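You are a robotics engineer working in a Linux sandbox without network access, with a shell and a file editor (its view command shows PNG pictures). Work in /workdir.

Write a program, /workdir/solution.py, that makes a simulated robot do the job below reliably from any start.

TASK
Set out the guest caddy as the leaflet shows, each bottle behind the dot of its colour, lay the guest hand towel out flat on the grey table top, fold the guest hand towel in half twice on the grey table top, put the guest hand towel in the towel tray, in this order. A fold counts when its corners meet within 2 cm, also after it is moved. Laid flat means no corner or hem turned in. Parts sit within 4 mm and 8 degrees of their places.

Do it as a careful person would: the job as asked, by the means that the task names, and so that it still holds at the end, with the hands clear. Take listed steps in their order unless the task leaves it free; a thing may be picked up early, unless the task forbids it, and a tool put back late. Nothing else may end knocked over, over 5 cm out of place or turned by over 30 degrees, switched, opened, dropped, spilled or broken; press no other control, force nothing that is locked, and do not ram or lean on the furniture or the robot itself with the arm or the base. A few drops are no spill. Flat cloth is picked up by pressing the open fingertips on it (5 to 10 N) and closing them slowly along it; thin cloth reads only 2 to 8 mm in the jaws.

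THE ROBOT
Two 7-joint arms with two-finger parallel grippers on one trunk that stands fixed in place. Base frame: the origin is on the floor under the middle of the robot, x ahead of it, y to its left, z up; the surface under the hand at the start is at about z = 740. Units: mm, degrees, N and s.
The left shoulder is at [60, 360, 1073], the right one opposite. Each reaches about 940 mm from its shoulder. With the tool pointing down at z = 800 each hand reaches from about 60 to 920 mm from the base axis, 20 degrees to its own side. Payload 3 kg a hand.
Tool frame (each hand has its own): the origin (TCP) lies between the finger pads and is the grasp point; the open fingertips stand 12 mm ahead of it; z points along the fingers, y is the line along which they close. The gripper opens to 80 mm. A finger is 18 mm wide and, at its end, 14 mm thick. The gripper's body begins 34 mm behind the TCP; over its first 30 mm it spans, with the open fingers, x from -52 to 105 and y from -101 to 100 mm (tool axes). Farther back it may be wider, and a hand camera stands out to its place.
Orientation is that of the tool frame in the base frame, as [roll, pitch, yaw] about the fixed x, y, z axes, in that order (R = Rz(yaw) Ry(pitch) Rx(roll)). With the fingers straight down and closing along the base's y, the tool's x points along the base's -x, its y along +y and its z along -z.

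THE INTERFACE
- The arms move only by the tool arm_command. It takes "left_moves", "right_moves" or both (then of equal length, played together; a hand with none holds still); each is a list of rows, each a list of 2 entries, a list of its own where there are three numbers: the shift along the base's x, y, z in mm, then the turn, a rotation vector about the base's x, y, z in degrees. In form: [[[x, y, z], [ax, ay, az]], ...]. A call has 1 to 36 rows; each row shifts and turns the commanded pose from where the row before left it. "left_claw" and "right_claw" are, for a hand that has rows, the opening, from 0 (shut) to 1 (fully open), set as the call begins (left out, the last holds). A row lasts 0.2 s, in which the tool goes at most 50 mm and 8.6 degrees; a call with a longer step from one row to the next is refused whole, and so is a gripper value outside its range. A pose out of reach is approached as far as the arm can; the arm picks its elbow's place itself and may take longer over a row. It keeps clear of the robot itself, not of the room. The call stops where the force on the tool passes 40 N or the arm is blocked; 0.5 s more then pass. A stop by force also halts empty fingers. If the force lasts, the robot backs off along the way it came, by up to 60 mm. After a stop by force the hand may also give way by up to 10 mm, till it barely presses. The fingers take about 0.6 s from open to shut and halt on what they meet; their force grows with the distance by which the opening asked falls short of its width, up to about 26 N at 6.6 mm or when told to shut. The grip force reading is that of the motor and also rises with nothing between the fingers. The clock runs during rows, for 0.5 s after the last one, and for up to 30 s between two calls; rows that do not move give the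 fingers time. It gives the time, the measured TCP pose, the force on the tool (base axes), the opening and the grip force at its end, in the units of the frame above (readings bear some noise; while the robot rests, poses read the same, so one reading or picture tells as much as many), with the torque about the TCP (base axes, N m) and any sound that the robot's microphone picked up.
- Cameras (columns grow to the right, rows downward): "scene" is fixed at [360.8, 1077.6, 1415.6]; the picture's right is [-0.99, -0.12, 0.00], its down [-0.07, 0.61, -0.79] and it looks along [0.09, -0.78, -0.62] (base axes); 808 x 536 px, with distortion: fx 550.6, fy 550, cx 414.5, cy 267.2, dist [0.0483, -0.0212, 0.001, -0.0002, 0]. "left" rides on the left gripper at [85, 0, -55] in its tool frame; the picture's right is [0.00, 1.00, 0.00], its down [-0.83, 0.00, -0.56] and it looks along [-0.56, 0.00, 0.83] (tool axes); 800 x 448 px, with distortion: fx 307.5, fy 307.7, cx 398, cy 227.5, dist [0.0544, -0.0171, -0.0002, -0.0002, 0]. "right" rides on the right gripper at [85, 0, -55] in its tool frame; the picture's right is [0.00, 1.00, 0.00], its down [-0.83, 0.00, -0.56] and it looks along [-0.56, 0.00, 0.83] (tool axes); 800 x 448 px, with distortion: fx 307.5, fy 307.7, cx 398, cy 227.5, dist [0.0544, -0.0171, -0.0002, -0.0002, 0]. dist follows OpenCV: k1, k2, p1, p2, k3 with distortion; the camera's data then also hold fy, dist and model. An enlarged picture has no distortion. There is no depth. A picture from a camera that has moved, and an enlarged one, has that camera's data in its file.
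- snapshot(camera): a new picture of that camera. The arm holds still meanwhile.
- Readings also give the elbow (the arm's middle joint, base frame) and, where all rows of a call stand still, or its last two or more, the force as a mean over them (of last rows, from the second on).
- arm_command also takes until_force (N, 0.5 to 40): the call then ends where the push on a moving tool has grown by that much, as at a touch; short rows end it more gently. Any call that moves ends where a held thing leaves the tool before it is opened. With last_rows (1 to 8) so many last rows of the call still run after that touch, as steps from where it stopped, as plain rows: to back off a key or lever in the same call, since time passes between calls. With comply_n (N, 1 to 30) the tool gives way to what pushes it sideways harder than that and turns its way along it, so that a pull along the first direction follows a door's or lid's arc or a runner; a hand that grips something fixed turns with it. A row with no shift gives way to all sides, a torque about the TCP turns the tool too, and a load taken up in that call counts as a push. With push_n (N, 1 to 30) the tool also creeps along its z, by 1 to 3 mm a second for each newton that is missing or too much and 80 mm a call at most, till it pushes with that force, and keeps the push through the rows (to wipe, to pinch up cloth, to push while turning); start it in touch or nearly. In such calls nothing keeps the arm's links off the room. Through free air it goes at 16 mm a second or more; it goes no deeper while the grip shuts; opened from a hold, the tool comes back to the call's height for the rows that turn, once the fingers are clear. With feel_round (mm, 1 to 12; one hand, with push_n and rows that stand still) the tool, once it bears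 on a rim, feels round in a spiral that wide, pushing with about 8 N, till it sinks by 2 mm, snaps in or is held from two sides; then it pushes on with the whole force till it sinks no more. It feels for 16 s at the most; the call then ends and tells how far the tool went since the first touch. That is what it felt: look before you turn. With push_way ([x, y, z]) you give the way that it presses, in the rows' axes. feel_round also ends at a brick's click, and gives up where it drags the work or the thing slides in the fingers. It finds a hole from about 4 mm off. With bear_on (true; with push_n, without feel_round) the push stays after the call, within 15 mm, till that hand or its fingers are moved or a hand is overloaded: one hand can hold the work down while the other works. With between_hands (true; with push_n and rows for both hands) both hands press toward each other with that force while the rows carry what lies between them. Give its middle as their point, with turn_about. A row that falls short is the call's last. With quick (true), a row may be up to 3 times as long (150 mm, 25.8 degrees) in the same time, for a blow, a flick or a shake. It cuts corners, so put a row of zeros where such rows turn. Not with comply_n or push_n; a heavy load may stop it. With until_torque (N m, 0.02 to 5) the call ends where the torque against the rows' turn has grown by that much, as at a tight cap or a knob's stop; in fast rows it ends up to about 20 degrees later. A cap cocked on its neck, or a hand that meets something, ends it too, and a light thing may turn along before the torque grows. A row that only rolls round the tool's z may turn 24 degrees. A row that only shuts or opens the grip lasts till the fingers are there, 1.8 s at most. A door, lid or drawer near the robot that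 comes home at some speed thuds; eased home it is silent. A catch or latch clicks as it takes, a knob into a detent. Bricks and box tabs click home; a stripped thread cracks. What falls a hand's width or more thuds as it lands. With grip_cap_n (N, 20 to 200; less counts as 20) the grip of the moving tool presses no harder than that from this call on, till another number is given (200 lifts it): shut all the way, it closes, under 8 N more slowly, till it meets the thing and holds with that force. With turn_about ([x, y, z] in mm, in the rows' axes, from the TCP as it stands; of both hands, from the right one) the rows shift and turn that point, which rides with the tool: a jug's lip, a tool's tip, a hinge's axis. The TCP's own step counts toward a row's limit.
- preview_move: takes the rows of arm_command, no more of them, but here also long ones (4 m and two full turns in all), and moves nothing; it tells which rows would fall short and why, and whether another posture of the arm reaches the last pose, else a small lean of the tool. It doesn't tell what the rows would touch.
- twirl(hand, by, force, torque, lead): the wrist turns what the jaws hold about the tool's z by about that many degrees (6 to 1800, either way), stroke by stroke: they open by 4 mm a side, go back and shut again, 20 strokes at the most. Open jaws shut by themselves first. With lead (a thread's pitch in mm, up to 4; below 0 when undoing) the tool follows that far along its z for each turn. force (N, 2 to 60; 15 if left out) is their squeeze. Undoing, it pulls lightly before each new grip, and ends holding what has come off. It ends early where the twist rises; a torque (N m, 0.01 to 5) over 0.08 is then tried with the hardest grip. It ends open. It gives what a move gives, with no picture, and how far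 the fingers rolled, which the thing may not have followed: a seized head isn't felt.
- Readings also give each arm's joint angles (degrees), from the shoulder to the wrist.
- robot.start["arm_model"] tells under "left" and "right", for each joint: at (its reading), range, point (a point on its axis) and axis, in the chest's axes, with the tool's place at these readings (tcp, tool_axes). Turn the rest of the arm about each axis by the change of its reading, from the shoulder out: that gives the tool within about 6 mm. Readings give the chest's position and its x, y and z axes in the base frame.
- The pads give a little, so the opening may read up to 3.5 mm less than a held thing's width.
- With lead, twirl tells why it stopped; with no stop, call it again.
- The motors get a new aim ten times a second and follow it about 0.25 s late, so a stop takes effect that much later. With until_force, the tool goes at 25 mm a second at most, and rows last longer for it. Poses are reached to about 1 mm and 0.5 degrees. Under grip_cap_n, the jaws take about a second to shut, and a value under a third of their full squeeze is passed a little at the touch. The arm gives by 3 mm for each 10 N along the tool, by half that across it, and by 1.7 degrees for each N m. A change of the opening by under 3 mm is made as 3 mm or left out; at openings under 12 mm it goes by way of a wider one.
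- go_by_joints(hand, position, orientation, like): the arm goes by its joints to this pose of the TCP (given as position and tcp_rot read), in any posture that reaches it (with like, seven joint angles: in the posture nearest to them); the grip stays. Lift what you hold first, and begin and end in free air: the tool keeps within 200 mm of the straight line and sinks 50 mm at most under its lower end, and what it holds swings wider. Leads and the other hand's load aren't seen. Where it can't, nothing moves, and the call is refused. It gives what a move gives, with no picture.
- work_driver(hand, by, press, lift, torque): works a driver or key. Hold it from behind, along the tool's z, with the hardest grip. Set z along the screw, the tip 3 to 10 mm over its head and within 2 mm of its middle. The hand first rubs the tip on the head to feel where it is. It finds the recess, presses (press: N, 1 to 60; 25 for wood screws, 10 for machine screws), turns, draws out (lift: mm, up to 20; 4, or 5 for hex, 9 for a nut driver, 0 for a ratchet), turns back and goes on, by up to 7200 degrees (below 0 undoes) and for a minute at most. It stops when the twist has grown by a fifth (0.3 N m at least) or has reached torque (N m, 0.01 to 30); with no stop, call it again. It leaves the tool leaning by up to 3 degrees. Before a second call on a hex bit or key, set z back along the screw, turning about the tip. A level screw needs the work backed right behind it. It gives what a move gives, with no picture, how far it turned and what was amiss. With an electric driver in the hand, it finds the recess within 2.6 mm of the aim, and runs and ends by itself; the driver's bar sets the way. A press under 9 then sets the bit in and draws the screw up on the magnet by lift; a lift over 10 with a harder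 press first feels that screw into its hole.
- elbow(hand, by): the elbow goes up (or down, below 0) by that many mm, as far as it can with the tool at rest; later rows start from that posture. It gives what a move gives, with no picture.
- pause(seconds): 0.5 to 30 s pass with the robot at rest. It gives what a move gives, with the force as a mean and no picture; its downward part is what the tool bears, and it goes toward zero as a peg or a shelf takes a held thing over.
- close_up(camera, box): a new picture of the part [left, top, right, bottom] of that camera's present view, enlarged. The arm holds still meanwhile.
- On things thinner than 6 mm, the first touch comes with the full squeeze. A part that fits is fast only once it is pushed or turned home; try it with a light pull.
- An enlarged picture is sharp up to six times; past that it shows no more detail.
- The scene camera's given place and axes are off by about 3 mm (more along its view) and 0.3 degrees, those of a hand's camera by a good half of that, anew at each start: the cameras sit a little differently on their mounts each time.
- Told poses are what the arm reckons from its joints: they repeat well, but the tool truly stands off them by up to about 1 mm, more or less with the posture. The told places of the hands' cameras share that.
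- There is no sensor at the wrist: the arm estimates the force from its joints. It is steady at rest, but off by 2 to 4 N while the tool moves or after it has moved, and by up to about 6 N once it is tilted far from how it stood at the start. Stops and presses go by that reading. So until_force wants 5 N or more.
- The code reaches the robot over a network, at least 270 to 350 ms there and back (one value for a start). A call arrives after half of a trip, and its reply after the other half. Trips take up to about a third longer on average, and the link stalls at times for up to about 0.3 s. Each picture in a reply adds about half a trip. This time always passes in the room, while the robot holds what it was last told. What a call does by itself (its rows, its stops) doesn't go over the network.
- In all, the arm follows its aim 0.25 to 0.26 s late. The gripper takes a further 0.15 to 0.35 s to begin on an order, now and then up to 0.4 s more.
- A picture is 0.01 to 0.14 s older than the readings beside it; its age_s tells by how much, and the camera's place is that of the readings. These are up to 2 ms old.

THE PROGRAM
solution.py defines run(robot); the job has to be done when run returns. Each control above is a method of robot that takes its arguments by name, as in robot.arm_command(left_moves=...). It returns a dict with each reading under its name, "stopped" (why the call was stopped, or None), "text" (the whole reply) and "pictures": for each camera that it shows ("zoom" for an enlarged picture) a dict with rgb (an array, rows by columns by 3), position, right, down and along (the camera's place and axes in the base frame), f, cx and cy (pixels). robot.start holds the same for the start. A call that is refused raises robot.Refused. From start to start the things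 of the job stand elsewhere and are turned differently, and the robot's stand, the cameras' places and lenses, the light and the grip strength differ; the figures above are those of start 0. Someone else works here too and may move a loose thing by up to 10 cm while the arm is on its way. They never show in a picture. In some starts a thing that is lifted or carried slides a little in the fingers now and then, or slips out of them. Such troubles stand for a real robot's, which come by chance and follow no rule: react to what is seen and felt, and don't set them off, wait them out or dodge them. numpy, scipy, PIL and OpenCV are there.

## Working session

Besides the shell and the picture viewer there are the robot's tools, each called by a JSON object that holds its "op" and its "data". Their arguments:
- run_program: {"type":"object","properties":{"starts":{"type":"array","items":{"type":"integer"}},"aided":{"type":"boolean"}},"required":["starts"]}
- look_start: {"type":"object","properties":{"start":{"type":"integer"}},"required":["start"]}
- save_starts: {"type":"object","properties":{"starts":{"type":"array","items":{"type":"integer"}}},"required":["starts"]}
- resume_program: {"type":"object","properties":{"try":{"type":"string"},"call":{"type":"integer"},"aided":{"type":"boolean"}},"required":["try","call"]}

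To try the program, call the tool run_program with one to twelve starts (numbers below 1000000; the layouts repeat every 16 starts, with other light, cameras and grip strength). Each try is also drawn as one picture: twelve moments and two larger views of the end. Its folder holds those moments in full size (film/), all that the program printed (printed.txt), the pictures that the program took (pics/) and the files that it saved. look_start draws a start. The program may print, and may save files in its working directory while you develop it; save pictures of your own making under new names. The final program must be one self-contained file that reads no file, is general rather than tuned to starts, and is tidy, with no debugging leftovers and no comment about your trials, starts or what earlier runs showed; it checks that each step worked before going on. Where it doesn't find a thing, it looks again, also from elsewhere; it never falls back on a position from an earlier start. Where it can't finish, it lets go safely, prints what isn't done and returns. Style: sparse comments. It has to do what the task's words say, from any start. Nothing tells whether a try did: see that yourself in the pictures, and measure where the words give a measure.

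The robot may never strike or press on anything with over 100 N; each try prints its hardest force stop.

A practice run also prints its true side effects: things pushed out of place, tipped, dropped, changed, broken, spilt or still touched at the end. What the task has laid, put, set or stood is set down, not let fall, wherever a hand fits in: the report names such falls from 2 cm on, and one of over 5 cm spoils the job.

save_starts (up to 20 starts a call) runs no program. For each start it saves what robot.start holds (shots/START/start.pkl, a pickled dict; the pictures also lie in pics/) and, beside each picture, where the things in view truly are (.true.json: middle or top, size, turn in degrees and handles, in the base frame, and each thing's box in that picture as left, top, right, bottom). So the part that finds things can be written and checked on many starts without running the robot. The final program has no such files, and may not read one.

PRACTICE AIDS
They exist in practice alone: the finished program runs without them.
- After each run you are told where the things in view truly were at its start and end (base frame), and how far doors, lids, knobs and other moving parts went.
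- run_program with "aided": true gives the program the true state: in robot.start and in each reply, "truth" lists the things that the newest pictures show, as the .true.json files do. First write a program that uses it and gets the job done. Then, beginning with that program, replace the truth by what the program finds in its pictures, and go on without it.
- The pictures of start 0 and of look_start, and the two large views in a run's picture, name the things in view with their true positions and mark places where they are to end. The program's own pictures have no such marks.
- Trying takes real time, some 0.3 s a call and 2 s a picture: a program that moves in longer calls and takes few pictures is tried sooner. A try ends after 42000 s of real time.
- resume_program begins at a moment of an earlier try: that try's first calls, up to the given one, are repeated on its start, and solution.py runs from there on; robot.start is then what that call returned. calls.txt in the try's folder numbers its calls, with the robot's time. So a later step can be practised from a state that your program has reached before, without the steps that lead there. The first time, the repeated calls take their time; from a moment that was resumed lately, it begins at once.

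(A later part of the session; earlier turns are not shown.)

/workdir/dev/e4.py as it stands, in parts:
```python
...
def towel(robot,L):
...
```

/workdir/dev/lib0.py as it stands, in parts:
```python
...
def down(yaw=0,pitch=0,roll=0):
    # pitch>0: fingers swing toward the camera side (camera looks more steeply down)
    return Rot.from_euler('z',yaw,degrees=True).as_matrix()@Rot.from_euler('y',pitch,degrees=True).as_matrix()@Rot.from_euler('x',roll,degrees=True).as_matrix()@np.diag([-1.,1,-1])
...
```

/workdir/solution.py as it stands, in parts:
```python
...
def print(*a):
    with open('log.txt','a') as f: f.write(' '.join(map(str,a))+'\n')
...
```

```bash
mkdir -p /workdir/src; cd /workdir/src; cat > a_base.py <<'EOF'
"""Sets out the guest caddy, then lays out, folds and puts away the guest hand towel.

A pose is [x, y, z, yaw, lean x, lean y]: the tool points down, is turned by yaw (at 0 its camera
is on the robot's side), and its fingers then lean toward (lean x, lean y) by that many degrees.
"""
import math

import cv2
import numpy as np
from scipy.optimize import least_squares
from scipy.spatial.transform import Rotation

TABLE = 740.0
HANDS = ("left", "right")
SIDE = {"left": 1, "right": -1}
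OTHER = {"left": "right", "right": "left"}
SHOULDER = {"left": np.array([60.0, 360, 1073]), "right": np.array([60.0, -360, 1073])}
CAMERA_AT = np.array([85.0, 0, -55])
FINGERTIP = 12.0
DOWNWARD = np.diag([-1.0, 1, -1])
STILL = [[0, 0, 0], [0, 0, 0]]
norm = np.linalg.norm


class GiveUp(Exception):
    """A step can't be finished."""


# ---------------------------------------------------------------- geometry

def vec(*parts):
    return np.hstack(parts).astype(float)


def unit(v):
    return v / np.maximum(norm(v, axis=-1, keepdims=True), 1e-9)


def heading(v):
    return math.degrees(math.atan2(v[1], v[0]))


def way(angle):
    angle = np.radians(angle)
    return np.stack([np.cos(angle), np.sin(angle)], -1)


def left_of(v):
    return np.stack([-v[..., 1], v[..., 0]], -1)


def wrap(angle, middle=0.0, span=360.0):
    return (angle - middle + span / 2) % span - span / 2 + middle


def turn(x=0.0, y=0.0, z=0.0):
    return cv2.Rodrigues(np.radians(vec(x, y, z)))[0]


def rigid(rotation, origin):
    frame = np.eye(4)
    frame[:3, :3], frame[:3, 3] = rotation, origin
    return frame


def upright(xy, z=TABLE, yaw=0.0):
    return rigid(turn(z=yaw), vec(xy[:2], z))


def carry(frame, points):
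    return np.asarray(points) @ frame[:3, :3].T + frame[:3, 3]


def at_height(xy, z):
    xy = np.asarray(xy, float)
    return np.concatenate([xy, np.full(xy.shape[:-1] + (1,), float(z))], -1)


def axes(pose):
    return turn(pose[5], -pose[4]) @ turn(z=pose[3]) @ DOWNWARD


def frame_of(pose):
    return rigid(axes(pose), pose[:3])


def azimuth(hand, xy):
    return heading(xy[:2] - SHOULDER[hand][:2])


def easy_yaw(hand, xy, yaw, span=360.0):
    """The equivalent yaw nearest to the middle of the last joint's range."""
    return wrap(yaw, azimuth(hand, xy) - 45 * SIDE[hand], span)


def pose_of(hand, frame):
    z = frame[:3, 2]
    lean = unit(z[:2]) * math.degrees(math.atan2(norm(z[:2]), -z[2]))
    yaw = heading((turn(lean[1], -lean[0]).T @ frame[:3, :3] @ DOWNWARD)[:, 0])
    return vec(frame[:3, 3], easy_yaw(hand, frame[:3, 3], yaw), lean)


def moved(pose, xy=(0, 0), z=0.0):
    return pose + vec(xy, z, 0, 0, 0)


def tips_at(xy, z, yaw=0.0, lean=(0, 0)):
    pose = vec(xy, z, yaw, lean)
    pose[:3] -= FINGERTIP * axes(pose)[:, 2]
    return pose


def stretch(hand, pose):
    """Distance from the shoulder to the wrist."""
    z = axes(pose)[:, 2]
    d = SHOULDER[hand] - (pose[:3] - 207 * z)
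    along = d @ z
    return math.hypot(along, math.sqrt(max(d @ d - along ** 2, 0)) - 88)


def strain(hand, pose):
    """0 for an easy pose, more toward the arm's limits, infinite beyond them."""
    length = stretch(hand, pose)
    twist = abs(pose[3] - azimuth(hand, pose) + 45 * SIDE[hand])
    if not 222 < length < 686 or twist > 155:
        return math.inf
    return 0.5 * max(0, 270 - length, length - 640) + 0.3 * max(0, twist - 110)


# ---------------------------------------------------------------- obstacles

class Block:
    """An upright prism on the table: a rectangle, grown by a radius."""

    def __init__(self, middle, top, half=(0, 0), yaw=0.0, radius=0.0):
        self.middle, self.top, self.half, self.radius = vec(middle[:2]), top, vec(half), radius
        self.axes = turn(z=yaw)[:2, :2]

    def beside(self, xy):
        q = np.abs((xy - self.middle) @ self.axes) - self.half
        return norm(np.maximum(q, 0), axis=-1) + np.minimum(q.max(-1), 0) - self.radius

    def distance(self, points):
        side, above = self.beside(points[:, :2]), points[:, 2] - self.top
        outside = np.hypot(np.maximum(side, 0), np.maximum(above, 0))
        return (outside + np.minimum(np.maximum(side, above), 0)).min()


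def lattice(*spans, step=14.0):
    lines = [np.linspace(a, b, math.ceil(abs(b - a) / step) + 1) for a, b in spans]
    return np.stack(np.meshgrid(*lines, indexing="ij"), -1).reshape(-1, len(spans))


PALM = np.vstack([
    lattice((-20, 20), (-101, 101), (-34, -34)),
    lattice((-24, 24), (-101, 101), (-60, -60), step=24),
    lattice((-32, 32), (-101, 101), (-95, -95), step=32),
    lattice((-52, -28), (-35, 35), (-85, -45), step=24),
    lattice((45, 106), (-21, 21), (-80, -40), step=21),
    *[at_height(r * way(np.arange(0, 360, 30)), z) for r, z in ((50, -105), (55, -150), (62, -200), (62, -250))],
])


def fingers(gap):
    one = np.vstack([lattice((-9, 9), (gap / 2, gap / 2 + thick), (z, z), step=9)
                     for z, thick in ((12, 14), (-5, 15), (-18, 21), (-30, 26))])
    return np.vstack([one, one * (1, -1, 1)])


def crowding(pose, gap, blocks, gripped=(), room=12.0):
    """0 where the hand has room, more as it nears things, infinite where it would touch."""
    frame = frame_of(pose)
    palm, tips = carry(frame, PALM), carry(frame, fingers(gap))
    if palm[:, 2].min() < TABLE + 4 or tips[:, 2].min() < TABLE + 0.5:
        return math.inf
    whole = np.vstack([palm, tips])
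    gaps = np.array([b.distance(whole) for b in blocks] + [b.distance(palm) + 6 for b in gripped] + [room])
    return math.inf if gaps.min() < 0.5 else float(np.sum(np.maximum(room - gaps, 0) ** 2) * 40 / room ** 2)


# ---------------------------------------------------------------- arms

class Arms:
    def __init__(self, robot):
        self.robot, self.now = robot, robot.start

    def frame(self, hand):
        rotation = Rotation.from_euler("xyz", self.now[hand + "_tcp_rot"], degrees=True)
        return rigid(rotation.as_matrix(), self.now[hand + "_position"])

    def pose(self, hand):
        return pose_of(hand, self.frame(hand))

    def gap(self, hand):
        return self.now[hand + "_finger_gap"]

    def rows(self, paths, step, swing):
        """Rows that take each hand through its list of poses, all hands in time."""
        paths = {hand: [self.pose(hand), *path] for hand, path in paths.items()}
        rows = {hand: [] for hand in paths}
        for legs in zip(*[zip(path, path[1:]) for path in paths.values()]):
            count = max(math.ceil(max(norm((b - a)[:3]) / step, (abs(b[3] - a[3]) + norm((b - a)[4:])) / swing, 1))
                        for a, b in legs)
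            for hand, (a, b) in zip(paths, legs):
                poses = np.linspace(a, b, count + 1)
                for p, q in zip(poses, poses[1:]):
                    spin = Rotation.from_matrix(axes(q) @ axes(p).T).as_rotvec(degrees=True)
                    rows[hand].append([(q - p)[:3].tolist(), spin.tolist()])
        return rows

    def command(self, rows, gap=None, **options):
        for hand, moves in rows.items():
            options[hand + "_moves"] = moves
            if gap is not None:
                options[hand + "_claw"] = min(gap, 80) / 80
        self.now = self.robot.arm_command(**options)
        return not self.now["stopped"]

    def hold(self, hands, rows=1, gap=None, **options):
        return self.command({hand: [STILL] * rows for hand in hands}, gap, **options)

    def follow(self, paths, step=48.0, gap=None, **options):
        """True if the hands went all the way."""
        rows = self.rows(paths, step, 8.4)
        for i in range(0, max(map(len, rows.values())), 36):
            if not self.command({hand: moves[i:i + 36] for hand, moves in rows.items()}, gap, **options):
                return False
        if self.lag(paths) > 2.5 and not options:
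            self.hold(paths)
        return self.lag(paths) < 8

    def lag(self, paths):
        return max(norm((self.pose(hand) - path[-1])[:3]) for hand, path in paths.items())

    def move(self, hand, *poses, **options):
        return self.follow({hand: poses}, **options)

    def settle(self, hand, pose):
        for _ in range(3):
            error = self.pose(hand) - pose
            if norm(error[:3]) < 0.4 and norm(error[3:]) < 0.4:
                break
            self.move(hand, pose, pose)

    def route(self, hand, start, goal, height):
        """Up, round the shoulder at no less than that height, and down."""
        first, last = start.copy(), goal.copy()
        first[2], last[2] = max(start[2], height), max(goal[2], height)
        shoulder = SHOULDER[hand][:2]
        path = []
        for share in np.linspace(0, 1, math.ceil(norm((last - first)[:2]) / 140) + 1)[1:]:
            pose = first + share * (last - first)
            radius = np.interp(share, (0, 1), [norm(p[:2] - shoulder) for p in (first, last)])
            angle = np.interp(share, (0, 1), [azimuth(hand, p) for p in (first, last)])
            pose[:2] = shoulder + radius * way(angle)
            path.append(pose)
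        return [first] * (first[2] > start[2] + 1) + path + [goal] * (last[2] > goal[2] or not path)

    def travel(self, hand, goal, height=890.0, **options):
        return self.move(hand, *self.route(hand, self.pose(hand), goal, height), **options)

    def can_follow(self, paths):
        rows = self.rows(paths, 400, 60)
        try:
            reply = self.robot.preview_move(**{hand + "_moves": moves for hand, moves in rows.items()})
        except self.robot.Refused:
            return False
        return "every row is in reach" in reply["text"]


EOF
sed -i 's/return \[first\] \* (first\[2\] > start\[2\] + 1) + path + \[goal\] \* (last\[2\] > goal\[2\] or not path)/return [first] * bool(first[2] > start[2] + 1) + path + [goal] * bool(last[2] > goal[2] or not path)/' a_base.py
cat > /workdir/dev/dbg.py <<'EOF'
import time
np.set_printoptions(suppress=True,precision=1,linewidth=200)
def log(*a):
    with open('log.txt','a') as f: f.write(' '.join(map(str,a))+'\n')
class Spy:
    def __init__(s,r): s._r=r; s.start=r.start; s.Refused=r.Refused; s.truth={}; s.n=0; s.t=0; s.note(r.start)
    def note(s,r):
        for t in r.get('truth') or []:
            if 'centre' in t or t['name']=='grey table top': s.truth[t['name']]=t
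        s.seen=[t['name'] for t in r.get('truth') or []]
    def __getattr__(s,n):
        f=getattr(s._r,n)
        def g(**k):
            try: r=f(**k)
            except s.Refused as e:
                log('  REFUSED',n,e); raise
            s.n+=1; s.t=r.get('t',s.t)
            if 'pictures' in r and r['pictures']:
                s.note(r)
                if r.get('truth'):
                    import json; json.dump(r['truth'],open(f'truth_{s.n:03d}.json','w'))
            if n=='preview_move':
                if 'every row is' not in r['text']: log('  PREVIEW',s.n,r['text'][:260])
            elif r.get('stopped'): log('  STOP',s.n,s.t,r['stopped'][:160])
            for a in r:
                if 'out of reach' in a: log('  SHORT',s.n,s.t,a,r[a])
            return r
        return g
EOF
cat > /workdir/dev/c1.py <<'EOF'
import random
def leaflet_blocks(mid,yaw):
    u=way(yaw); return [Block(mid+u*(k*12),TABLE+min(265,(k*24+24)/0.545),(97-k*12,210),yaw) for k in range(6)]
def caddy_blocks(F):
    yaw=heading(F[:,0]); c=lambda u,v:carry(F,(u,v,0))
    return [Block(c(0,0),746,(67,125),yaw),Block(c(32,0),774,(35,125),yaw),Block(c(-36.6,66.3),753,(30,47),yaw)]
def grip(z,pitch,x=0): return rigid(turn(y=pitch)@DOWNWARD,(x,0,z))
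ROUND=range(0,360,15)
class Part:
    def __init__(s,name,spot,floor,half,radius,height,width,gap,grips,turns):
        s.__dict__.update(locals()); s.frame=None
    def blocks(s,F=None):
        F=s.frame if F is None else F
        if F[2,2]>.7: return [Block(F[:3,3],F[2,3]+s.height,s.half,heading(F[:,0]),s.radius)]
        return [Block(carry(F,(0,0,s.height/2)),F[2,3]+s.radius+8,(s.height/2-s.radius,0),heading(F[:,2]),s.radius)]
def plan(arms,p,goal,blocks,hands=HANDS[::-1]):
    opts=[]
    for h in hands:
        for G,extra in p.grips:
            ends=[]
            for F,gap in((p.frame,p.gap),(goal,p.width+8)):
                c=[]
                for a in p.turns:
                    q=pose_of(h,F@rigid(turn(z=a),(0,0,0))@G); cost=strain(h,q)+strain(h,moved(q,z=90))
                    if cost<math.inf: cost+=crowding(q,gap,blocks,p.blocks(F))+0.05*norm(q[4:])
                    if cost<math.inf: c.append((cost,q))
                ends.append(c)
            y0=arms.pose(h)[3]
            opts+=sorted([(extra+c1+c2+.03*abs(q1[3]-q2[3])+.02*abs(q1[3]-y0)+60*(h=='left'),h,G,q1,q2) for c1,q1 in ends[0] for c2,q2 in ends[1]],key=lambda o:o[0])[:3]
    for cost,h,G,q1,q2 in sorted(opts,key=lambda o:o[0])[:10]:
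        if h=='left': park(arms,'right')
        path=arms.route(h,arms.pose(h),q1,900)+arms.route(h,q1,q2,950)
        if arms.can_follow({h:path}):
            log('PLAN',p.name,h,round(cost,1),q1,q2); return h,G,q1,q2
    log('NOPLAN',p.name,len(opts))
def park(arms,h):
    q=vec(330,SIDE[h]*680,1080,SIDE[h]*10,0,0)
    if norm((arms.pose(h)-q)[:3])>30: arms.travel(h,q,950)
def campose(h,target,dist,yaw,pitch,off=8):
    q=vec(0,0,0,yaw,-pitch*way(yaw)); R=axes(q); a=math.radians(34-off)
    q[:3]=target-R@(CAMERA_AT+dist*vec(-math.sin(a),0,math.cos(a))); return q
def run(robot):
    robot=Spy(robot); arms=Arms(robot); T=robot.truth; random.seed()
    snap=lambda h:robot.snapshot(camera=h)
    tb=T['grey table top']['top']; C=upright(vec(tb[0]-46,tb[1]-360))
    arms.follow({'left':[vec(330,680,1080,10,0,0)],'right':[campose('right',vec(C[0,3]-130,C[1,3],TABLE),450,0,22,8)]}); snap('right'); snap('left')
    C=upright(T['guest caddy']['centre']); log('caddy',T['guest caddy'],T.get('caddy leaflet'))
    lf=T['caddy leaflet']; fixed=caddy_blocks(C)+leaflet_blocks(vec(lf['centre'][:2]),lf['yaw']+90)
    for yaw,pitch in((-60,20),(20,24),(110,20)):
        q=campose('right',carry(C,(20,0,34)),240,yaw,pitch,10); log('calib',q,strain('right',q),crowding(q,80,fixed,room=30))
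        if strain('right',q)+crowding(q,80,fixed)<math.inf: arms.move('right',q,q); snap('right')
    s=random.choice([120,150]); log('brush grip',s)
    P=lambda z:[(grip(z,t),abs(t)*.4) for t in(0,-12,12,-24,24,-36,36)]
    parts=[Part('guest shampoo bottle',(36.5,98),6,(0,0),15,92,30,52,P(68),ROUND),Part('guest conditioner bottle',(36.5,54),6,(0,0),15,92,30,52,P(68),ROUND),Part('guest lotion bottle',(36.5,10),6,(0,0),15,92,30,52,P(68),ROUND),
      Part('guest beaker',(30,-46),6,(0,0),26,85,52,74,P(72),ROUND),
      Part('guest toothbrush',(36.2,-102.5),6,(0,0),6,168,12,32,[(rigid(turn(z=90)@turn(y=90-t)@turn(z=180)@DOWNWARD@turn(z=180)@turn(z=0),(0,1,s)),abs(t-15)*.4) for t in(0,5,10,15,20,25)],[0]),
      Part('guest soap dish',(-36.6,66.3),6,(19,36),6,16,4,24,[(rigid(turn(x=0)@turn(y=t)@DOWNWARD,(0,40.5,8.5+9*abs(math.sin(math.radians(t)))))@rigid(np.eye(3),(0,0,-12)),abs(t)*.6) for t in(0,-10,10,-20,20,-30,30)],[0,180]),
      Part('guest soap',(-36.6,66.3),9,(14,29),4,22,66,80,[(rigid(turn(y=t)@DOWNWARD,(0,0,14+9*abs(math.sin(math.radians(t)))))@rigid(np.eye(3),(0,0,-12)),abs(t)*.6) for t in(0,-10,10,-20,20,-30,30)],[0,180])]
    parts[4].grips=[(rigid(turn(x=-(90-t))@turn(z=90)@DOWNWARD,(0,1,s)),abs(t-15)*.4) for t in(0,5,10,15,20,25)]
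    def see(p):
        t=T.get(p.name)
        if not t: return
        if 'brush' in p.name and t['tilt']>45:
            e=vec(way(t['yaw']-90),0); p.frame=rigid(np.c_[np.cross((0,0,1),e),(0,0,1),e],vec(t['centre'][:2],757)-84*e)
        else: p.frame=upright(t['centre'],t['foot_top_z'][0],t['yaw']+90)
    for p in parts: see(p)
    r=T['toothbrush rest']; fixed.append(Block(r['centre'],758,(40,16),r['yaw']))
    for p in parts:
        if p.frame is None: log('unseen',p.name); continue
        goal=C@upright(vec(p.spot),p.floor)
        blocks=fixed+[b for o in parts if o is not p and o.frame is not None for b in o.blocks()]
        pl=plan(arms,p,goal,blocks)
        if not pl: continue
        h,G,q1,q2=pl
        if h=='right': park(arms,'left')
        arms.travel(h,moved(q1,z=70),gap=80); snap(h); F0=p.frame; see(p)
        if norm(F0[:3,3]-p.frame[:3,3])>2:
            log('MOVED',F0[:3,3],p.frame[:3,3]); pl=plan(arms,p,goal,blocks,[h])
            if not pl: continue
            h,G,q1,q2=pl; arms.travel(h,moved(q1,z=70),gap=80)
        arms.hold([h],1,gap=p.gap); arms.move(h,moved(q1,z=20),q1,step=25); arms.settle(h,q1)
        arms.hold([h],1,gap=0,grip_cap_n=20); log(' grip',robot.t,arms.gap(h),arms.now[h+'_grip_force'],arms.pose(h)-q1)
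        over=moved(q2,z=34 if p.spot[0]>0 else 20)
        arms.move(h,moved(q1,z=25),step=12)
        arms.travel(h,over,max(q1[2],q2[2])+110,step=40); arms.settle(h,over); snap(h); t=T[p.name]; log(' over',robot.t,arms.gap(h),arms.pose(h)-over,vec(t['centre'][:2])-goal[:2,3],t['foot_top_z'],t['tilt'],t['yaw'])
        off=way(random.uniform(0,360))*random.choice([0,0,1.5,3]) if p.spot[0]>0 else vec(0,0); q2=moved(q2,off); over=moved(over,off)
        arms.move(h,over,*[moved(over,z=-k) for k in(3,6,9,12)],moved(q2,z=4),moved(q2,z=1),moved(q2,z=-2),until_force=6,step=5)
        log(' down',robot.t,'off',off,arms.pose(h)-q2,arms.now[h+'_contact_force'])
        if arms.pose(h)[2]-q2[2]>5:
            arms.hold([h],2,push_n=8,feel_round=5,push_way=[0,0,-1]); log(' feel',robot.t,arms.pose(h)-q2,arms.now[h+'_contact_force'],arms.now['text'][:300].replace('\n',' | '))
        arms.hold([h],1,gap=p.width+10); q=arms.pose(h)
        if 'brush' in p.name:
            q[:3]-=30*axes(q)[:,2]; arms.move(h,q,moved(q,z=50),step=25)
        else: arms.move(h,moved(q,z=80),step=25)
        arms.hold([h],1,gap=80); snap(h); t=T[p.name]; log(' END',robot.t,p.name,vec(t['centre'][:2])-goal[:2,3],t['foot_top_z'],t['tilt'],t['yaw'],'caddy',T['guest caddy']['centre'],T['guest caddy']['yaw']); see(p)
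        if h=='left': park(arms,'left')
    arms.travel('right',campose('right',vec(C[0,3]-10,C[1,3],TABLE),330,0,22,8),950); snap('right')
EOF
cd /workdir; cat src/a_base.py dev/dbg.py dev/c1.py > solution.py; python - <<'EOF'
exec(open('/workdir/solution.py').read())
for t in (0,15):
    G=rigid(turn(x=-(90-t))@turn(z=90)@DOWNWARD,(0,1,150)); print(G.round(2))
    e=vec(0,-1,0); F=rigid(np.c_[np.cross((0,0,1),e),(0,0,1),e],vec(400,-200,757)); print(np.linalg.det(F),pose_of('right',F@G),pose_of('right',upright(vec(600,-300),746)@G))
EOF
```

```text
[[ -0.  -1.   0.   0.]
 [ -0.   0.  -1.   1.]
 [  1.  -0.  -0. 150.]
 [  0.   0.   0.   1.]]
1.0 [ 400. -350.  758.   90.    0.    0.] [ 600. -299.  896.   90.    0.  -90.]
[[ -0.   -1.    0.    0. ]
 [ -0.3   0.   -1.    1. ]
 [  1.   -0.   -0.3 150. ]
 [  0.    0.    0.    1. ]]
1.0 [ 400. -350.  758.   90.    0.   15.] [ 600. -299.  896.   90.    0.  -75.]
```

{"op": "run_program", "data": {"starts": [0,1,2,3,4,5,6,9,12,13,14,15], "aided": true}}

```text
start 0: the program ran to its end; ended at 175 s after 109 calls; force stops 0; side effects: none; picture: runs/014_start0/film.png
truly, at the start (base frame, mm): guest shampoo bottle middle [392.0, -57.0, 786.0], turned -105.0 degrees; guest conditioner bottle middle [401.0, -124.0, 786.0], turned -81.0 degrees; guest lotion bottle middle [530.0, 4.0, 786.0], turned 49.0 degrees; guest beaker middle [419.0, -332.0, 783.0], turned 76.0 degrees; guest soap dish middle [416.0, -207.0, 748.0], turned -90.0 degrees; guest soap middle [389.0, 15.0, 751.0], turned -128.0 degrees; guest toothbrush middle [327.0, -206.0, 761.0], turned -6.0 degrees; guest hand towel middle [465.0, 258.0, 761.0], its own corners [[486.0, 194.0, 743.0], [562.0, 260.0, 743.0], [552.0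, 345.0, 743.0], [307.0, 329.0, 744.0]], 29% lying open; grey table top top [638.0, 200.0, 740.0], turned -90.0 degrees; towel tray top [495.0, 592.0, 746.0], turned -86.0 degrees; toothbrush rest middle [331.0, -182.0, 749.0], turned -96.0 degrees; guest caddy middle [592.0, -160.0, 757.0], turned -90.0 degrees; towel tray middle [495.0, 592.0, 757.0], turned -86.0 degrees
truly, at the end (base frame, mm): guest shampoo bottle middle [628.0, -62.0, 794.0], turned -105.0 degrees; guest conditioner bottle middle [627.0, -105.0, 794.0], turned -90.0 degrees; guest lotion bottle middle [627.0, -150.0, 794.0], turned 45.0 degrees; guest beaker middle [622.0, -206.0, 791.0], turned 75.0 degrees; guest soap dish middle [555.0, -95.0, 756.0], turned -90.0 degrees; guest soap middle [389.0, 15.0, 751.0], turned -128.0 degrees; guest hand towel middle [465.0, 258.0, 761.0], its own corners [[486.0, 194.0, 743.0], [562.0, 260.0, 743.0], [552.0, 345.0, 743.0], [307.0, 329.0, 744.0]], 29% lying open; grey table top top [638.0, 200.0, 740.0], turned -90.0 degrees; towel tray top [495.0, 592.0, 746.0], turned -86.0 degrees; guest caddy middle [592.0, -160.0, 757.0], turned -90.0 degrees; caddy leaflet middle [829.0, -127.0, 873.0], turned -99.0 degrees; towel tray middle [495.0, 592.0, 757.0], turned -86.0 degrees

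start 1: the program ran to its end; ended at 228 s after 126 calls; force stops 0; side effects: none; picture: runs/014_start1/film.png
truly, at the start (base frame, mm): guest shampoo bottle middle [536.0, -304.0, 786.0], turned -77.0 degrees; guest conditioner bottle middle [527.0, -399.0, 786.0], turned -119.0 degrees; guest lotion bottle middle [709.0, -120.0, 786.0], turned 60.0 degrees; guest beaker middle [669.0, -528.0, 783.0], turned -93.0 degrees; guest soap dish middle [504.0, -160.0, 748.0], turned -106.0 degrees; guest soap middle [586.0, -470.0, 751.0], turned -98.0 degrees; guest toothbrush middle [471.0, -354.0, 761.0], turned 4.0 degrees; guest hand towel middle [665.0, 56.0, 762.0], its own corners [[708.0, -6.0, 743.0], [769.0, 61.0, 743.0], [714.0, 187.0, 743.0], [489.0, 79.0, 751.0]], 32% lying open; grey table top top [738.0, 0.0, 740.0], turned -90.0 degrees; towel tray top [702.0, 367.0, 746.0], turned -100.0 degrees; toothbrush rest middle [470.0, -330.0, 749.0], turned -86.0 degrees; towel tray middle [702.0, 367.0, 757.0], turned -100.0 degrees; guest caddy middle [692.0, -360.0, 757.0], turned -90.0 degrees
truly, at the end (base frame, mm): guest shampoo bottle middle [729.0, -261.0, 794.0], turned -66.0 degrees; guest conditioner bottle middle [728.0, -304.0, 794.0], turned -120.0 degrees; guest lotion bottle middle [728.0, -349.0, 794.0], turned 60.0 degrees; guest beaker middle [721.0, -404.0, 791.0], turned -90.0 degrees; guest soap dish middle [656.0, -293.0, 756.0], turned -90.0 degrees; guest soap middle [586.0, -470.0, 751.0], turned -98.0 degrees; guest toothbrush middle [728.0, -452.0, 832.0], turned -76.0 degrees; guest hand towel middle [665.0, 56.0, 762.0], its own corners [[708.0, -6.0, 743.0], [769.0, 61.0, 743.0], [714.0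, 187.0, 743.0], [489.0, 79.0, 751.0]], 32% lying open; grey table top top [738.0, 0.0, 740.0], turned -90.0 degrees; towel tray top [702.0, 367.0, 746.0], turned -100.0 degrees; guest caddy middle [692.0, -358.0, 757.0], turned -90.0 degrees; caddy leaflet middle [922.0, -384.0, 873.0], turned -86.0 degrees; toothbrush rest middle [470.0, -330.0, 749.0], turned -86.0 degrees

start 2: the program ran to its end; ended at 241 s after 134 calls; force stops 0; side effects: none; picture: runs/014_start2/film.png
truly, at the start (base frame, mm): guest shampoo bottle middle [456.0, -272.0, 786.0], turned -75.0 degrees; guest conditioner bottle middle [504.0, -356.0, 786.0], turned -73.0 degrees; guest lotion bottle middle [627.0, -190.0, 786.0], turned 150.0 degrees; guest beaker middle [405.0, -534.0, 783.0], turned -145.0 degrees; guest soap dish middle [499.0, -125.0, 748.0], turned 168.0 degrees; guest soap middle [524.0, -474.0, 751.0], turned 98.0 degrees; guest toothbrush middle [399.0, -397.0, 761.0], turned 2.0 degrees; guest hand towel middle [534.0, -11.0, 763.0], its own corners [[572.0, -74.0, 743.0], [634.0, 4.0, 743.0], [595.0, 107.0, 743.0], [361.0, 25.0, 748.0]], 31% lying open; grey table top top [688.0, 0.0, 740.0], turned -90.0 degrees; towel tray top [576.0, 376.0, 746.0], turned -85.0 degrees; guest caddy middle [642.0, -360.0, 757.0], turned -90.0 degrees; toothbrush rest middle [400.0, -373.0, 749.0], turned -88.0 degrees; towel tray middle [576.0, 376.0, 757.0], turned -85.0 degrees; caddy leaflet middle [857.0, -412.0, 873.0], turned -87.0 degrees
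truly, at the end (base frame, mm): guest shampoo bottle middle [675.0, -265.0, 794.0], turned -71.0 degrees; guest conditioner bottle middle [675.0, -309.0, 794.0], turned -75.0 degrees; guest lotion bottle middle [677.0, -351.0, 794.0], turned 165.0 degrees; guest beaker middle [672.0, -407.0, 791.0], turned -151.0 degrees; guest soap dish middle [603.0, -295.0, 756.0], turned 90.0 degrees; guest soap middle [524.0, -474.0, 751.0], turned 98.0 degrees; guest toothbrush middle [677.0, -460.0, 832.0], turned -75.0 degrees; guest hand towel middle [534.0, -11.0, 762.0], its own corners [[572.0, -74.0, 743.0], [634.0, 4.0, 743.0], [595.0, 107.0, 743.0], [361.0, 25.0, 748.0]], 31% lying open; grey table top top [688.0, 0.0, 740.0], turned -90.0 degrees; towel tray top [576.0, 376.0, 746.0], turned -85.0 degrees; guest caddy middle [640.0, -362.0, 757.0], turned -90.0 degrees; caddy leaflet middle [857.0, -412.0, 873.0], turned -87.0 degrees; toothbrush rest middle [399.0, -373.0, 749.0], turned -90.0 degrees

start 3: the program ran to its end; ended at 185 s after 110 calls; force stops 0; side effects: none; picture: runs/014_start3/film.png
truly, at the start (base frame, mm): guest shampoo bottle middle [403.0, -168.0, 786.0], turned -92.0 degrees; guest conditioner bottle middle [491.0, -310.0, 786.0], turned -75.0 degrees; guest lotion bottle middle [489.0, -104.0, 786.0], turned 80.0 degrees; guest beaker middle [482.0, -374.0, 783.0], turned 179.0 degrees; guest soap dish middle [374.0, -439.0, 748.0], turned 0.0 degrees; guest soap middle [457.0, -239.0, 751.0], turned -39.0 degrees; guest toothbrush middle [331.0, -274.0, 761.0], turned -35.0 degrees; guest hand towel middle [467.0, 102.0, 761.0], its own corners [[466.0, 32.0, 743.0], [560.0, 66.0, 743.0], [583.0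, 159.0, 743.0], [339.0, 221.0, 748.0]], 30% lying open; grey table top top [638.0, 100.0, 740.0], turned -90.0 degrees; towel tray top [488.0, 505.0, 746.0], turned -81.0 degrees; guest caddy middle [592.0, -260.0, 757.0], turned -90.0 degrees; caddy leaflet middle [802.0, -173.0, 873.0], turned -92.0 degrees; toothbrush rest middle [345.0, -255.0, 749.0], turned -125.0 degrees; towel tray middle [488.0, 505.0, 757.0], turned -81.0 degrees
truly, at the end (base frame, mm): guest shampoo bottle middle [629.0, -164.0, 794.0], turned -90.0 degrees; guest conditioner bottle middle [629.0, -207.0, 794.0], turned -75.0 degrees; guest lotion bottle middle [628.0, -250.0, 794.0], turned 75.0 degrees; guest beaker middle [625.0, -308.0, 791.0], turned 180.0 degrees; guest soap dish middle [557.0, -196.0, 756.0], turned 90.0 degrees; guest soap middle [457.0, -239.0, 751.0], turned -39.0 degrees; guest toothbrush middle [330.0, -274.0, 761.0], turned -35.0 degrees; guest hand towel middle [467.0, 102.0, 761.0], its own corners [[466.0, 32.0, 743.0], [560.0, 66.0, 743.0], [583.0, 159.0, 743.0], [339.0, 221.0, 748.0]], 30% lying open; grey table top top [638.0, 100.0, 740.0], turned -90.0 degrees; towel tray top [488.0, 505.0, 746.0], turned -81.0 degrees; guest caddy middle [592.0, -261.0, 757.0], turned -90.0 degrees; caddy leaflet middle [802.0, -173.0, 873.0], turned -92.0 degrees; toothbrush rest middle [345.0, -255.0, 749.0], turned -125.0 degrees; towel tray middle [488.0, 505.0, 757.0], turned -81.0 degrees

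start 4: the program ran to its end; ended at 250 s after 128 calls; force stops 0; side effects: none; picture: runs/014_start4/film.png
truly, at the start (base frame, mm): guest shampoo bottle middle [550.0, -338.0, 786.0], turned 27.0 degrees; guest conditioner bottle middle [585.0, -401.0, 786.0], turned -96.0 degrees; guest lotion bottle middle [581.0, -191.0, 786.0], turned -83.0 degrees; guest beaker middle [630.0, -569.0, 783.0], turned -133.0 degrees; guest soap dish middle [673.0, -110.0, 748.0], turned -72.0 degrees; guest soap middle [519.0, -411.0, 751.0], turned -126.0 degrees; guest toothbrush middle [468.0, -244.0, 761.0], turned 3.0 degrees; guest hand towel middle [595.0, -6.0, 767.0], its own corners [[601.0, -80.0, 743.0], [709.0, -117.0, 758.0], [673.0, -50.0, 778.0], [507.0, 121.0, 765.0]], 23% lying open; grey table top top [738.0, 0.0, 740.0], turned -90.0 degrees; towel tray top [681.0, 419.0, 746.0], turned -72.0 degrees; toothbrush rest middle [468.0, -220.0, 749.0], turned -87.0 degrees; guest caddy middle [692.0, -360.0, 757.0], turned -90.0 degrees; towel tray middle [681.0, 419.0, 757.0], turned -72.0 degrees; caddy leaflet middle [926.0, -359.0, 873.0], turned -92.0 degrees
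truly, at the end (base frame, mm): guest shampoo bottle middle [728.0, -263.0, 794.0], turned 30.0 degrees; guest conditioner bottle middle [727.0, -308.0, 794.0], turned -104.0 degrees; guest lotion bottle middle [728.0, -351.0, 794.0], turned -89.0 degrees; guest beaker middle [721.0, -405.0, 791.0], turned -135.0 degrees; guest soap dish middle [655.0, -295.0, 756.0], turned -88.0 degrees; guest soap middle [519.0, -411.0, 751.0], turned -126.0 degrees; guest toothbrush middle [727.0, -454.0, 832.0], turned -70.0 degrees; guest hand towel middle [631.0, -160.0, 764.0], its own corners [[523.0, -181.0, 743.0], [674.0, -312.0, 756.0], [651.0, -229.0, 805.0], [650.0, 3.0, 760.0]], 33% lying open; grey table top top [738.0, 0.0, 740.0], turned -90.0 degrees; towel tray top [681.0, 419.0, 746.0], turned -72.0 degrees; guest caddy middle [692.0, -361.0, 757.0], turned -90.0 degrees; caddy leaflet middle [926.0, -359.0, 873.0], turned -92.0 degrees; toothbrush rest middle [468.0, -220.0, 749.0], turned -88.0 degrees

start 5: the program ran to its end; ended at 225 s after 123 calls; force stops 0; side effects: none; picture: runs/014_start5/film.png
truly, at the start (base frame, mm): guest shampoo bottle middle [492.0, -516.0, 786.0], turned -79.0 degrees; guest conditioner bottle middle [552.0, -568.0, 786.0], turned -55.0 degrees; guest lotion bottle middle [561.0, -480.0, 786.0], turned -120.0 degrees; guest beaker middle [618.0, -748.0, 783.0], turned 58.0 degrees; guest soap dish middle [461.0, -425.0, 748.0], turned -48.0 degrees; guest soap middle [629.0, -357.0, 751.0], turned -159.0 degrees; guest toothbrush middle [439.0, -574.0, 761.0], turned 0.0 degrees; guest hand towel middle [586.0, -165.0, 762.0], its own corners [[618.0, -229.0, 743.0], [684.0, -155.0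, 743.0], [655.0, -57.0, 743.0], [412.0, -122.0, 750.0]], 31% lying open; grey table top top [738.0, -200.0, 740.0], turned -90.0 degrees; towel tray top [592.0, 119.0, 746.0], turned -115.0 degrees; toothbrush rest middle [440.0, -550.0, 749.0], turned -90.0 degrees; towel tray middle [592.0, 119.0, 757.0], turned -115.0 degrees
truly, at the end (base frame, mm): guest shampoo bottle middle [683.0, -362.0, 755.0], turned 145.0 degrees; guest conditioner bottle middle [727.0, -507.0, 794.0], turned -45.0 degrees; guest lotion bottle middle [729.0, -549.0, 794.0], turned -120.0 degrees; guest beaker middle [723.0, -607.0, 791.0], turned 62.0 degrees; guest soap dish middle [656.0, -493.0, 756.0], turned -90.0 degrees; guest soap middle [627.0, -357.0, 751.0], turned -158.0 degrees; guest toothbrush middle [726.0, -660.0, 832.0], turned -88.0 degrees; guest hand towel middle [586.0, -165.0, 762.0], its own corners [[618.0, -229.0, 743.0], [684.0, -155.0, 743.0], [655.0, -57.0, 743.0], [412.0, -122.0, 750.0]], 31% lying open; grey table top top [738.0, -200.0, 740.0], turned -90.0 degrees; towel tray top [592.0, 119.0, 746.0], turned -115.0 degrees; caddy leaflet middle [879.0, -625.0, 873.0], turned -90.0 degrees; guest caddy middle [691.0, -560.0, 757.0], turned -90.0 degrees; toothbrush rest middle [439.0, -550.0, 749.0], turned -90.0 degrees

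start 6: the program ran to its end; ended at 235 s after 131 calls; force stops 0; side effects: none; picture: runs/014_start6/film.png
truly, at the start (base frame, mm): guest shampoo bottle middle [527.0, -347.0, 786.0], turned -116.0 degrees; guest conditioner bottle middle [572.0, -422.0, 786.0], turned -62.0 degrees; guest lotion bottle middle [544.0, -259.0, 786.0], turned -116.0 degrees; guest beaker middle [485.0, -512.0, 783.0], turned -132.0 degrees; guest soap dish middle [505.0, -194.0, 748.0], turned -174.0 degrees; guest soap middle [613.0, -581.0, 751.0], turned -149.0 degrees; guest toothbrush middle [460.0, -369.0, 761.0], turned 8.0 degrees; guest hand towel middle [559.0, 25.0, 762.0], its own corners [[569.0, -43.0, 743.0], [658.0, 7.0, 743.0], [660.0, 98.0, 743.0], [413.0, 118.0, 752.0]], 30% lying open; grey table top top [738.0, 0.0, 740.0], turned -90.0 degrees; towel tray top [644.0, 352.0, 746.0], turned -68.0 degrees; toothbrush rest middle [458.0, -345.0, 749.0], turned -82.0 degrees; guest caddy middle [692.0, -360.0, 757.0], turned -90.0 degrees; towel tray middle [644.0, 352.0, 757.0], turned -68.0 degrees
truly, at the end (base frame, mm): guest shampoo bottle middle [727.0, -271.0, 794.0], turned -116.0 degrees; guest conditioner bottle middle [725.0, -314.0, 794.0], turned -65.0 degrees; guest lotion bottle middle [725.0, -359.0, 794.0], turned -120.0 degrees; guest beaker middle [719.0, -412.0, 791.0], turned -134.0 degrees; guest soap dish middle [654.0, -303.0, 756.0], turned 90.0 degrees; guest soap middle [613.0, -581.0, 751.0], turned -149.0 degrees; guest toothbrush middle [723.0, -479.0, 796.0], turned -89.0 degrees; guest hand towel middle [559.0, 25.0, 762.0], its own corners [[569.0, -43.0, 743.0], [658.0, 7.0, 743.0], [660.0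, 98.0, 743.0], [413.0, 118.0, 752.0]], 30% lying open; grey table top top [738.0, 0.0, 740.0], turned -90.0 degrees; towel tray top [644.0, 352.0, 746.0], turned -68.0 degrees; guest caddy middle [689.0, -368.0, 757.0], turned -90.0 degrees; caddy leaflet middle [907.0, -366.0, 873.0], turned -98.0 degrees; toothbrush rest middle [457.0, -345.0, 749.0], turned -82.0 degrees

start 9: the program ran to its end; ended at 219 s after 128 calls; force stops 0; side effects: none; picture: runs/014_start9/film.png
truly, at the start (base frame, mm): guest shampoo bottle middle [537.0, -326.0, 786.0], turned -88.0 degrees; guest conditioner bottle middle [518.0, -406.0, 786.0], turned -104.0 degrees; guest lotion bottle middle [649.0, -196.0, 786.0], turned -76.0 degrees; guest beaker middle [404.0, -519.0, 783.0], turned -141.0 degrees; guest soap dish middle [461.0, -320.0, 748.0], turned -79.0 degrees; guest soap middle [451.0, -432.0, 751.0], turned -84.0 degrees; guest toothbrush middle [380.0, -380.0, 761.0], turned -10.0 degrees; guest hand towel middle [541.0, -4.0, 762.0], its own corners [[577.0, -67.0, 743.0], [646.0, 13.0, 743.0], [619.0, 90.0, 743.0], [368.0, 39.0, 750.0]], 31% lying open; grey table top top [688.0, 0.0, 740.0], turned -90.0 degrees; towel tray top [629.0, 373.0, 746.0], turned -69.0 degrees; guest caddy middle [642.0, -360.0, 757.0], turned -90.0 degrees; toothbrush rest middle [386.0, -357.0, 749.0], turned -100.0 degrees; towel tray middle [629.0, 373.0, 757.0], turned -69.0 degrees; caddy leaflet middle [885.0, -298.0, 873.0], turned -94.0 degrees
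truly, at the end (base frame, mm): guest shampoo bottle middle [680.0, -261.0, 794.0], turned -90.0 degrees; guest conditioner bottle middle [679.0, -305.0, 794.0], turned -104.0 degrees; guest lotion bottle middle [678.0, -349.0, 794.0], turned -76.0 degrees; guest beaker middle [673.0, -408.0, 791.0], turned -135.0 degrees; guest soap dish middle [605.0, -295.0, 756.0], turned -90.0 degrees; guest soap middle [451.0, -432.0, 751.0], turned -84.0 degrees; guest toothbrush middle [690.0, -553.0, 766.0], turned 91.0 degrees; guest hand towel middle [541.0, -4.0, 762.0], its own corners [[577.0, -67.0, 743.0], [646.0, 13.0, 743.0], [619.0, 90.0, 743.0], [368.0, 39.0, 750.0]], 31% lying open; grey table top top [688.0, 0.0, 740.0], turned -90.0 degrees; towel tray top [629.0, 373.0, 746.0], turned -69.0 degrees; guest caddy middle [642.0, -360.0, 757.0], turned -90.0 degrees; caddy leaflet middle [885.0, -298.0, 873.0], turned -94.0 degrees; toothbrush rest middle [385.0, -357.0, 749.0], turned -100.0 degrees

start 12: the program ran to its end; ended at 175 s after 107 calls; force stops 0; side effects: none; picture: runs/014_start12/film.png
truly, at the start (base frame, mm): guest shampoo bottle middle [420.0, -263.0, 786.0], turned 42.0 degrees; guest conditioner bottle middle [478.0, -254.0, 786.0], turned -104.0 degrees; guest lotion bottle middle [578.0, -95.0, 786.0], turned -59.0 degrees; guest beaker middle [452.0, -367.0, 783.0], turned 167.0 degrees; guest soap dish middle [427.0, -493.0, 748.0], turned 138.0 degrees; guest soap middle [363.0, -28.0, 751.0], turned 154.0 degrees; guest toothbrush middle [329.0, -253.0, 761.0], turned -23.0 degrees; guest hand towel middle [524.0, 149.0, 762.0], its own corners [[556.0, 87.0, 743.0], [619.0, 161.0, 743.0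], [591.0, 258.0, 743.0], [350.0, 191.0, 750.0]], 31% lying open; grey table top top [638.0, 100.0, 740.0], turned -90.0 degrees; towel tray top [583.0, 475.0, 746.0], turned -76.0 degrees; caddy leaflet middle [795.0, -218.0, 873.0], turned -83.0 degrees; guest caddy middle [592.0, -260.0, 757.0], turned -90.0 degrees; towel tray middle [583.0, 475.0, 757.0], turned -76.0 degrees
truly, at the end (base frame, mm): guest shampoo bottle middle [630.0, -162.0, 794.0], turned 45.0 degrees; guest conditioner bottle middle [630.0, -208.0, 794.0], turned -105.0 degrees; guest lotion bottle middle [630.0, -250.0, 794.0], turned -59.0 degrees; guest beaker middle [622.0, -306.0, 791.0], turned 165.0 degrees; guest soap dish middle [556.0, -193.0, 756.0], turned 90.0 degrees; guest soap middle [363.0, -28.0, 751.0], turned 154.0 degrees; guest toothbrush middle [328.0, -253.0, 761.0], turned -23.0 degrees; guest hand towel middle [524.0, 149.0, 762.0], its own corners [[556.0, 87.0, 743.0], [619.0, 161.0, 743.0], [591.0, 258.0, 743.0], [350.0, 191.0, 750.0]], 31% lying open; grey table top top [638.0, 100.0, 740.0], turned -90.0 degrees; towel tray top [583.0, 475.0, 746.0], turned -76.0 degrees; guest caddy middle [593.0, -260.0, 757.0], turned -90.0 degrees; caddy leaflet middle [795.0, -218.0, 873.0], turned -83.0 degrees; toothbrush rest middle [339.0, -232.0, 749.0], turned -113.0 degrees

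start 13: the program ran to its end; ended at 170 s after 105 calls; force stops 0; side effects: none; picture: runs/014_start13/film.png
truly, at the start (base frame, mm): guest shampoo bottle middle [350.0, -200.0, 786.0], turned -107.0 degrees; guest conditioner bottle middle [384.0, -343.0, 786.0], turned 98.0 degrees; guest lotion bottle middle [425.0, -22.0, 786.0], turned -17.0 degrees; guest beaker middle [564.0, -435.0, 783.0], turned 168.0 degrees; guest soap dish middle [242.0, -96.0, 748.0], turned -101.0 degrees; guest soap middle [296.0, -398.0, 751.0], turned -89.0 degrees; guest toothbrush middle [235.0, -243.0, 761.0], turned 5.0 degrees; guest hand towel middle [417.0, 142.0, 761.0], its own corners [[420.0, 74.0, 743.0], [514.0, 119.0, 743.0], [526.0, 203.0, 743.0], [281.0, 246.0, 749.0]], 31% lying open; grey table top top [538.0, 100.0, 740.0], turned -90.0 degrees; towel tray top [393.0, 394.0, 746.0], turned -75.0 degrees; guest caddy middle [492.0, -260.0, 757.0], turned -90.0 degrees; caddy leaflet middle [745.0, -130.0, 873.0], turned -85.0 degrees; towel tray middle [393.0, 394.0, 757.0], turned -75.0 degrees; toothbrush rest middle [235.0, -219.0, 749.0], turned -85.0 degrees
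truly, at the end (base frame, mm): guest shampoo bottle middle [529.0, -163.0, 794.0], turned -105.0 degrees; guest conditioner bottle middle [531.0, -204.0, 794.0], turned 75.0 degrees; guest lotion bottle middle [528.0, -250.0, 794.0], turned -15.0 degrees; guest beaker middle [525.0, -307.0, 791.0], turned 166.0 degrees; guest soap dish middle [456.0, -193.0, 756.0], turned -90.0 degrees; guest soap middle [296.0, -398.0, 751.0], turned -89.0 degrees; guest toothbrush middle [235.0, -243.0, 761.0], turned 5.0 degrees; guest hand towel middle [417.0, 142.0, 761.0], its own corners [[420.0, 74.0, 743.0], [514.0, 119.0, 743.0], [526.0, 203.0, 743.0], [281.0, 246.0, 749.0]], 31% lying open; grey table top top [538.0, 100.0, 740.0], turned -90.0 degrees; towel tray top [393.0, 394.0, 746.0], turned -75.0 degrees; guest caddy middle [492.0, -260.0, 757.0], turned -90.0 degrees; caddy leaflet middle [745.0, -130.0, 873.0], turned -85.0 degrees; toothbrush rest middle [235.0, -219.0, 749.0], turned -85.0 degrees; towel tray middle [393.0, 394.0, 757.0], turned -75.0 degrees

start 14: the program ran to its end; ended at 172 s after 107 calls; force stops 0; side effects: none; picture: runs/014_start14/film.png
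truly, at the start (base frame, mm): guest shampoo bottle middle [348.0, -100.0, 786.0], turned -17.0 degrees; guest conditioner bottle middle [383.0, -300.0, 786.0], turned -146.0 degrees; guest lotion bottle middle [438.0, -33.0, 786.0], turned 175.0 degrees; guest beaker middle [305.0, -399.0, 783.0], turned -75.0 degrees; guest soap dish middle [352.0, -14.0, 748.0], turned -147.0 degrees; guest soap middle [342.0, -167.0, 751.0], turned 94.0 degrees; guest toothbrush middle [287.0, -214.0, 761.0], turned 0.0 degrees; guest hand towel middle [445.0, 213.0, 761.0], its own corners [[448.0, 145.0, 743.0], [541.0, 188.0, 743.0], [555.0, 268.0, 743.0], [309.0, 320.0, 748.0]], 30% lying open; grey table top top [588.0, 150.0, 740.0], turned -90.0 degrees; towel tray top [449.0, 557.0, 746.0], turned -61.0 degrees; guest caddy middle [542.0, -210.0, 757.0], turned -90.0 degrees; caddy leaflet middle [765.0, -162.0, 873.0], turned -89.0 degrees; toothbrush rest middle [288.0, -190.0, 749.0], turned -90.0 degrees; towel tray middle [449.0, 557.0, 757.0], turned -61.0 degrees
truly, at the end (base frame, mm): guest shampoo bottle middle [578.0, -112.0, 794.0], turned -15.0 degrees; guest conditioner bottle middle [578.0, -156.0, 794.0], turned -164.0 degrees; guest lotion bottle middle [579.0, -200.0, 794.0], turned 165.0 degrees; guest beaker middle [573.0, -257.0, 791.0], turned -90.0 degrees; guest soap dish middle [507.0, -146.0, 756.0], turned 90.0 degrees; guest soap middle [342.0, -167.0, 751.0], turned 94.0 degrees; guest toothbrush middle [287.0, -214.0, 761.0], turned 0.0 degrees; guest hand towel middle [445.0, 213.0, 761.0], its own corners [[448.0, 145.0, 743.0], [541.0, 188.0, 743.0], [555.0, 268.0, 743.0], [309.0, 320.0, 748.0]], 30% lying open; grey table top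 top [588.0, 150.0, 740.0], turned -90.0 degrees; towel tray top [449.0, 557.0, 746.0], turned -61.0 degrees; guest caddy middle [542.0, -211.0, 757.0], turned -90.0 degrees; caddy leaflet middle [765.0, -162.0, 873.0], turned -89.0 degrees; toothbrush rest middle [288.0, -190.0, 749.0], turned -90.0 degrees; towel tray middle [449.0, 557.0, 757.0], turned -61.0 degrees

start 15: the program ran to its end; ended at 190 s after 125 calls; force stops 0; side effects: none; picture: runs/014_start15/film.png
truly, at the start (base frame, mm): guest shampoo bottle middle [452.0, -221.0, 786.0], turned -100.0 degrees; guest conditioner bottle middle [542.0, -414.0, 786.0], turned 167.0 degrees; guest lotion bottle middle [504.0, -252.0, 786.0], turned -80.0 degrees; guest beaker middle [584.0, -557.0, 783.0], turned -105.0 degrees; guest soap dish middle [418.0, -100.0, 748.0], turned -96.0 degrees; guest soap middle [491.0, -342.0, 751.0], turned 104.0 degrees; guest toothbrush middle [386.0, -341.0, 761.0], turned -22.0 degrees; guest hand towel middle [552.0, 33.0, 762.0], its own corners [[577.0, -32.0, 743.0], [651.0, 31.0, 743.0], [640.0, 127.0, 743.0], [397.0, 107.0, 745.0]], 28% lying open; grey table top top [688.0, 50.0, 740.0], turned -90.0 degrees; towel tray top [603.0, 386.0, 746.0], turned -61.0 degrees; guest caddy middle [642.0, -310.0, 757.0], turned -90.0 degrees; toothbrush rest middle [396.0, -319.0, 749.0], turned -112.0 degrees; caddy leaflet middle [860.0, -284.0, 873.0], turned -100.0 degrees; towel tray middle [603.0, 386.0, 757.0], turned -61.0 degrees
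truly, at the end (base frame, mm): guest shampoo bottle middle [678.0, -212.0, 794.0], turned -105.0 degrees; guest conditioner bottle middle [679.0, -256.0, 794.0], turned 165.0 degrees; guest lotion bottle middle [677.0, -300.0, 794.0], turned -75.0 degrees; guest beaker middle [671.0, -356.0, 791.0], turned -105.0 degrees; guest soap dish middle [418.0, -68.0, 748.0], turned -100.0 degrees; guest soap middle [605.0, -243.0, 759.0], turned 90.0 degrees; guest toothbrush middle [386.0, -341.0, 761.0], turned -22.0 degrees; guest hand towel middle [552.0, 33.0, 762.0], its own corners [[577.0, -32.0, 743.0], [651.0, 31.0, 743.0], [640.0, 127.0, 743.0], [397.0, 107.0, 745.0]], 28% lying open; grey table top top [688.0, 50.0, 740.0], turned -90.0 degrees; towel tray top [603.0, 386.0, 746.0], turned -61.0 degrees; guest caddy middle [642.0, -310.0, 757.0], turned -90.0 degrees; caddy leaflet middle [860.0, -284.0, 873.0], turned -100.0 degrees; toothbrush rest middle [396.0, -319.0, 749.0], turned -112.0 degrees
```

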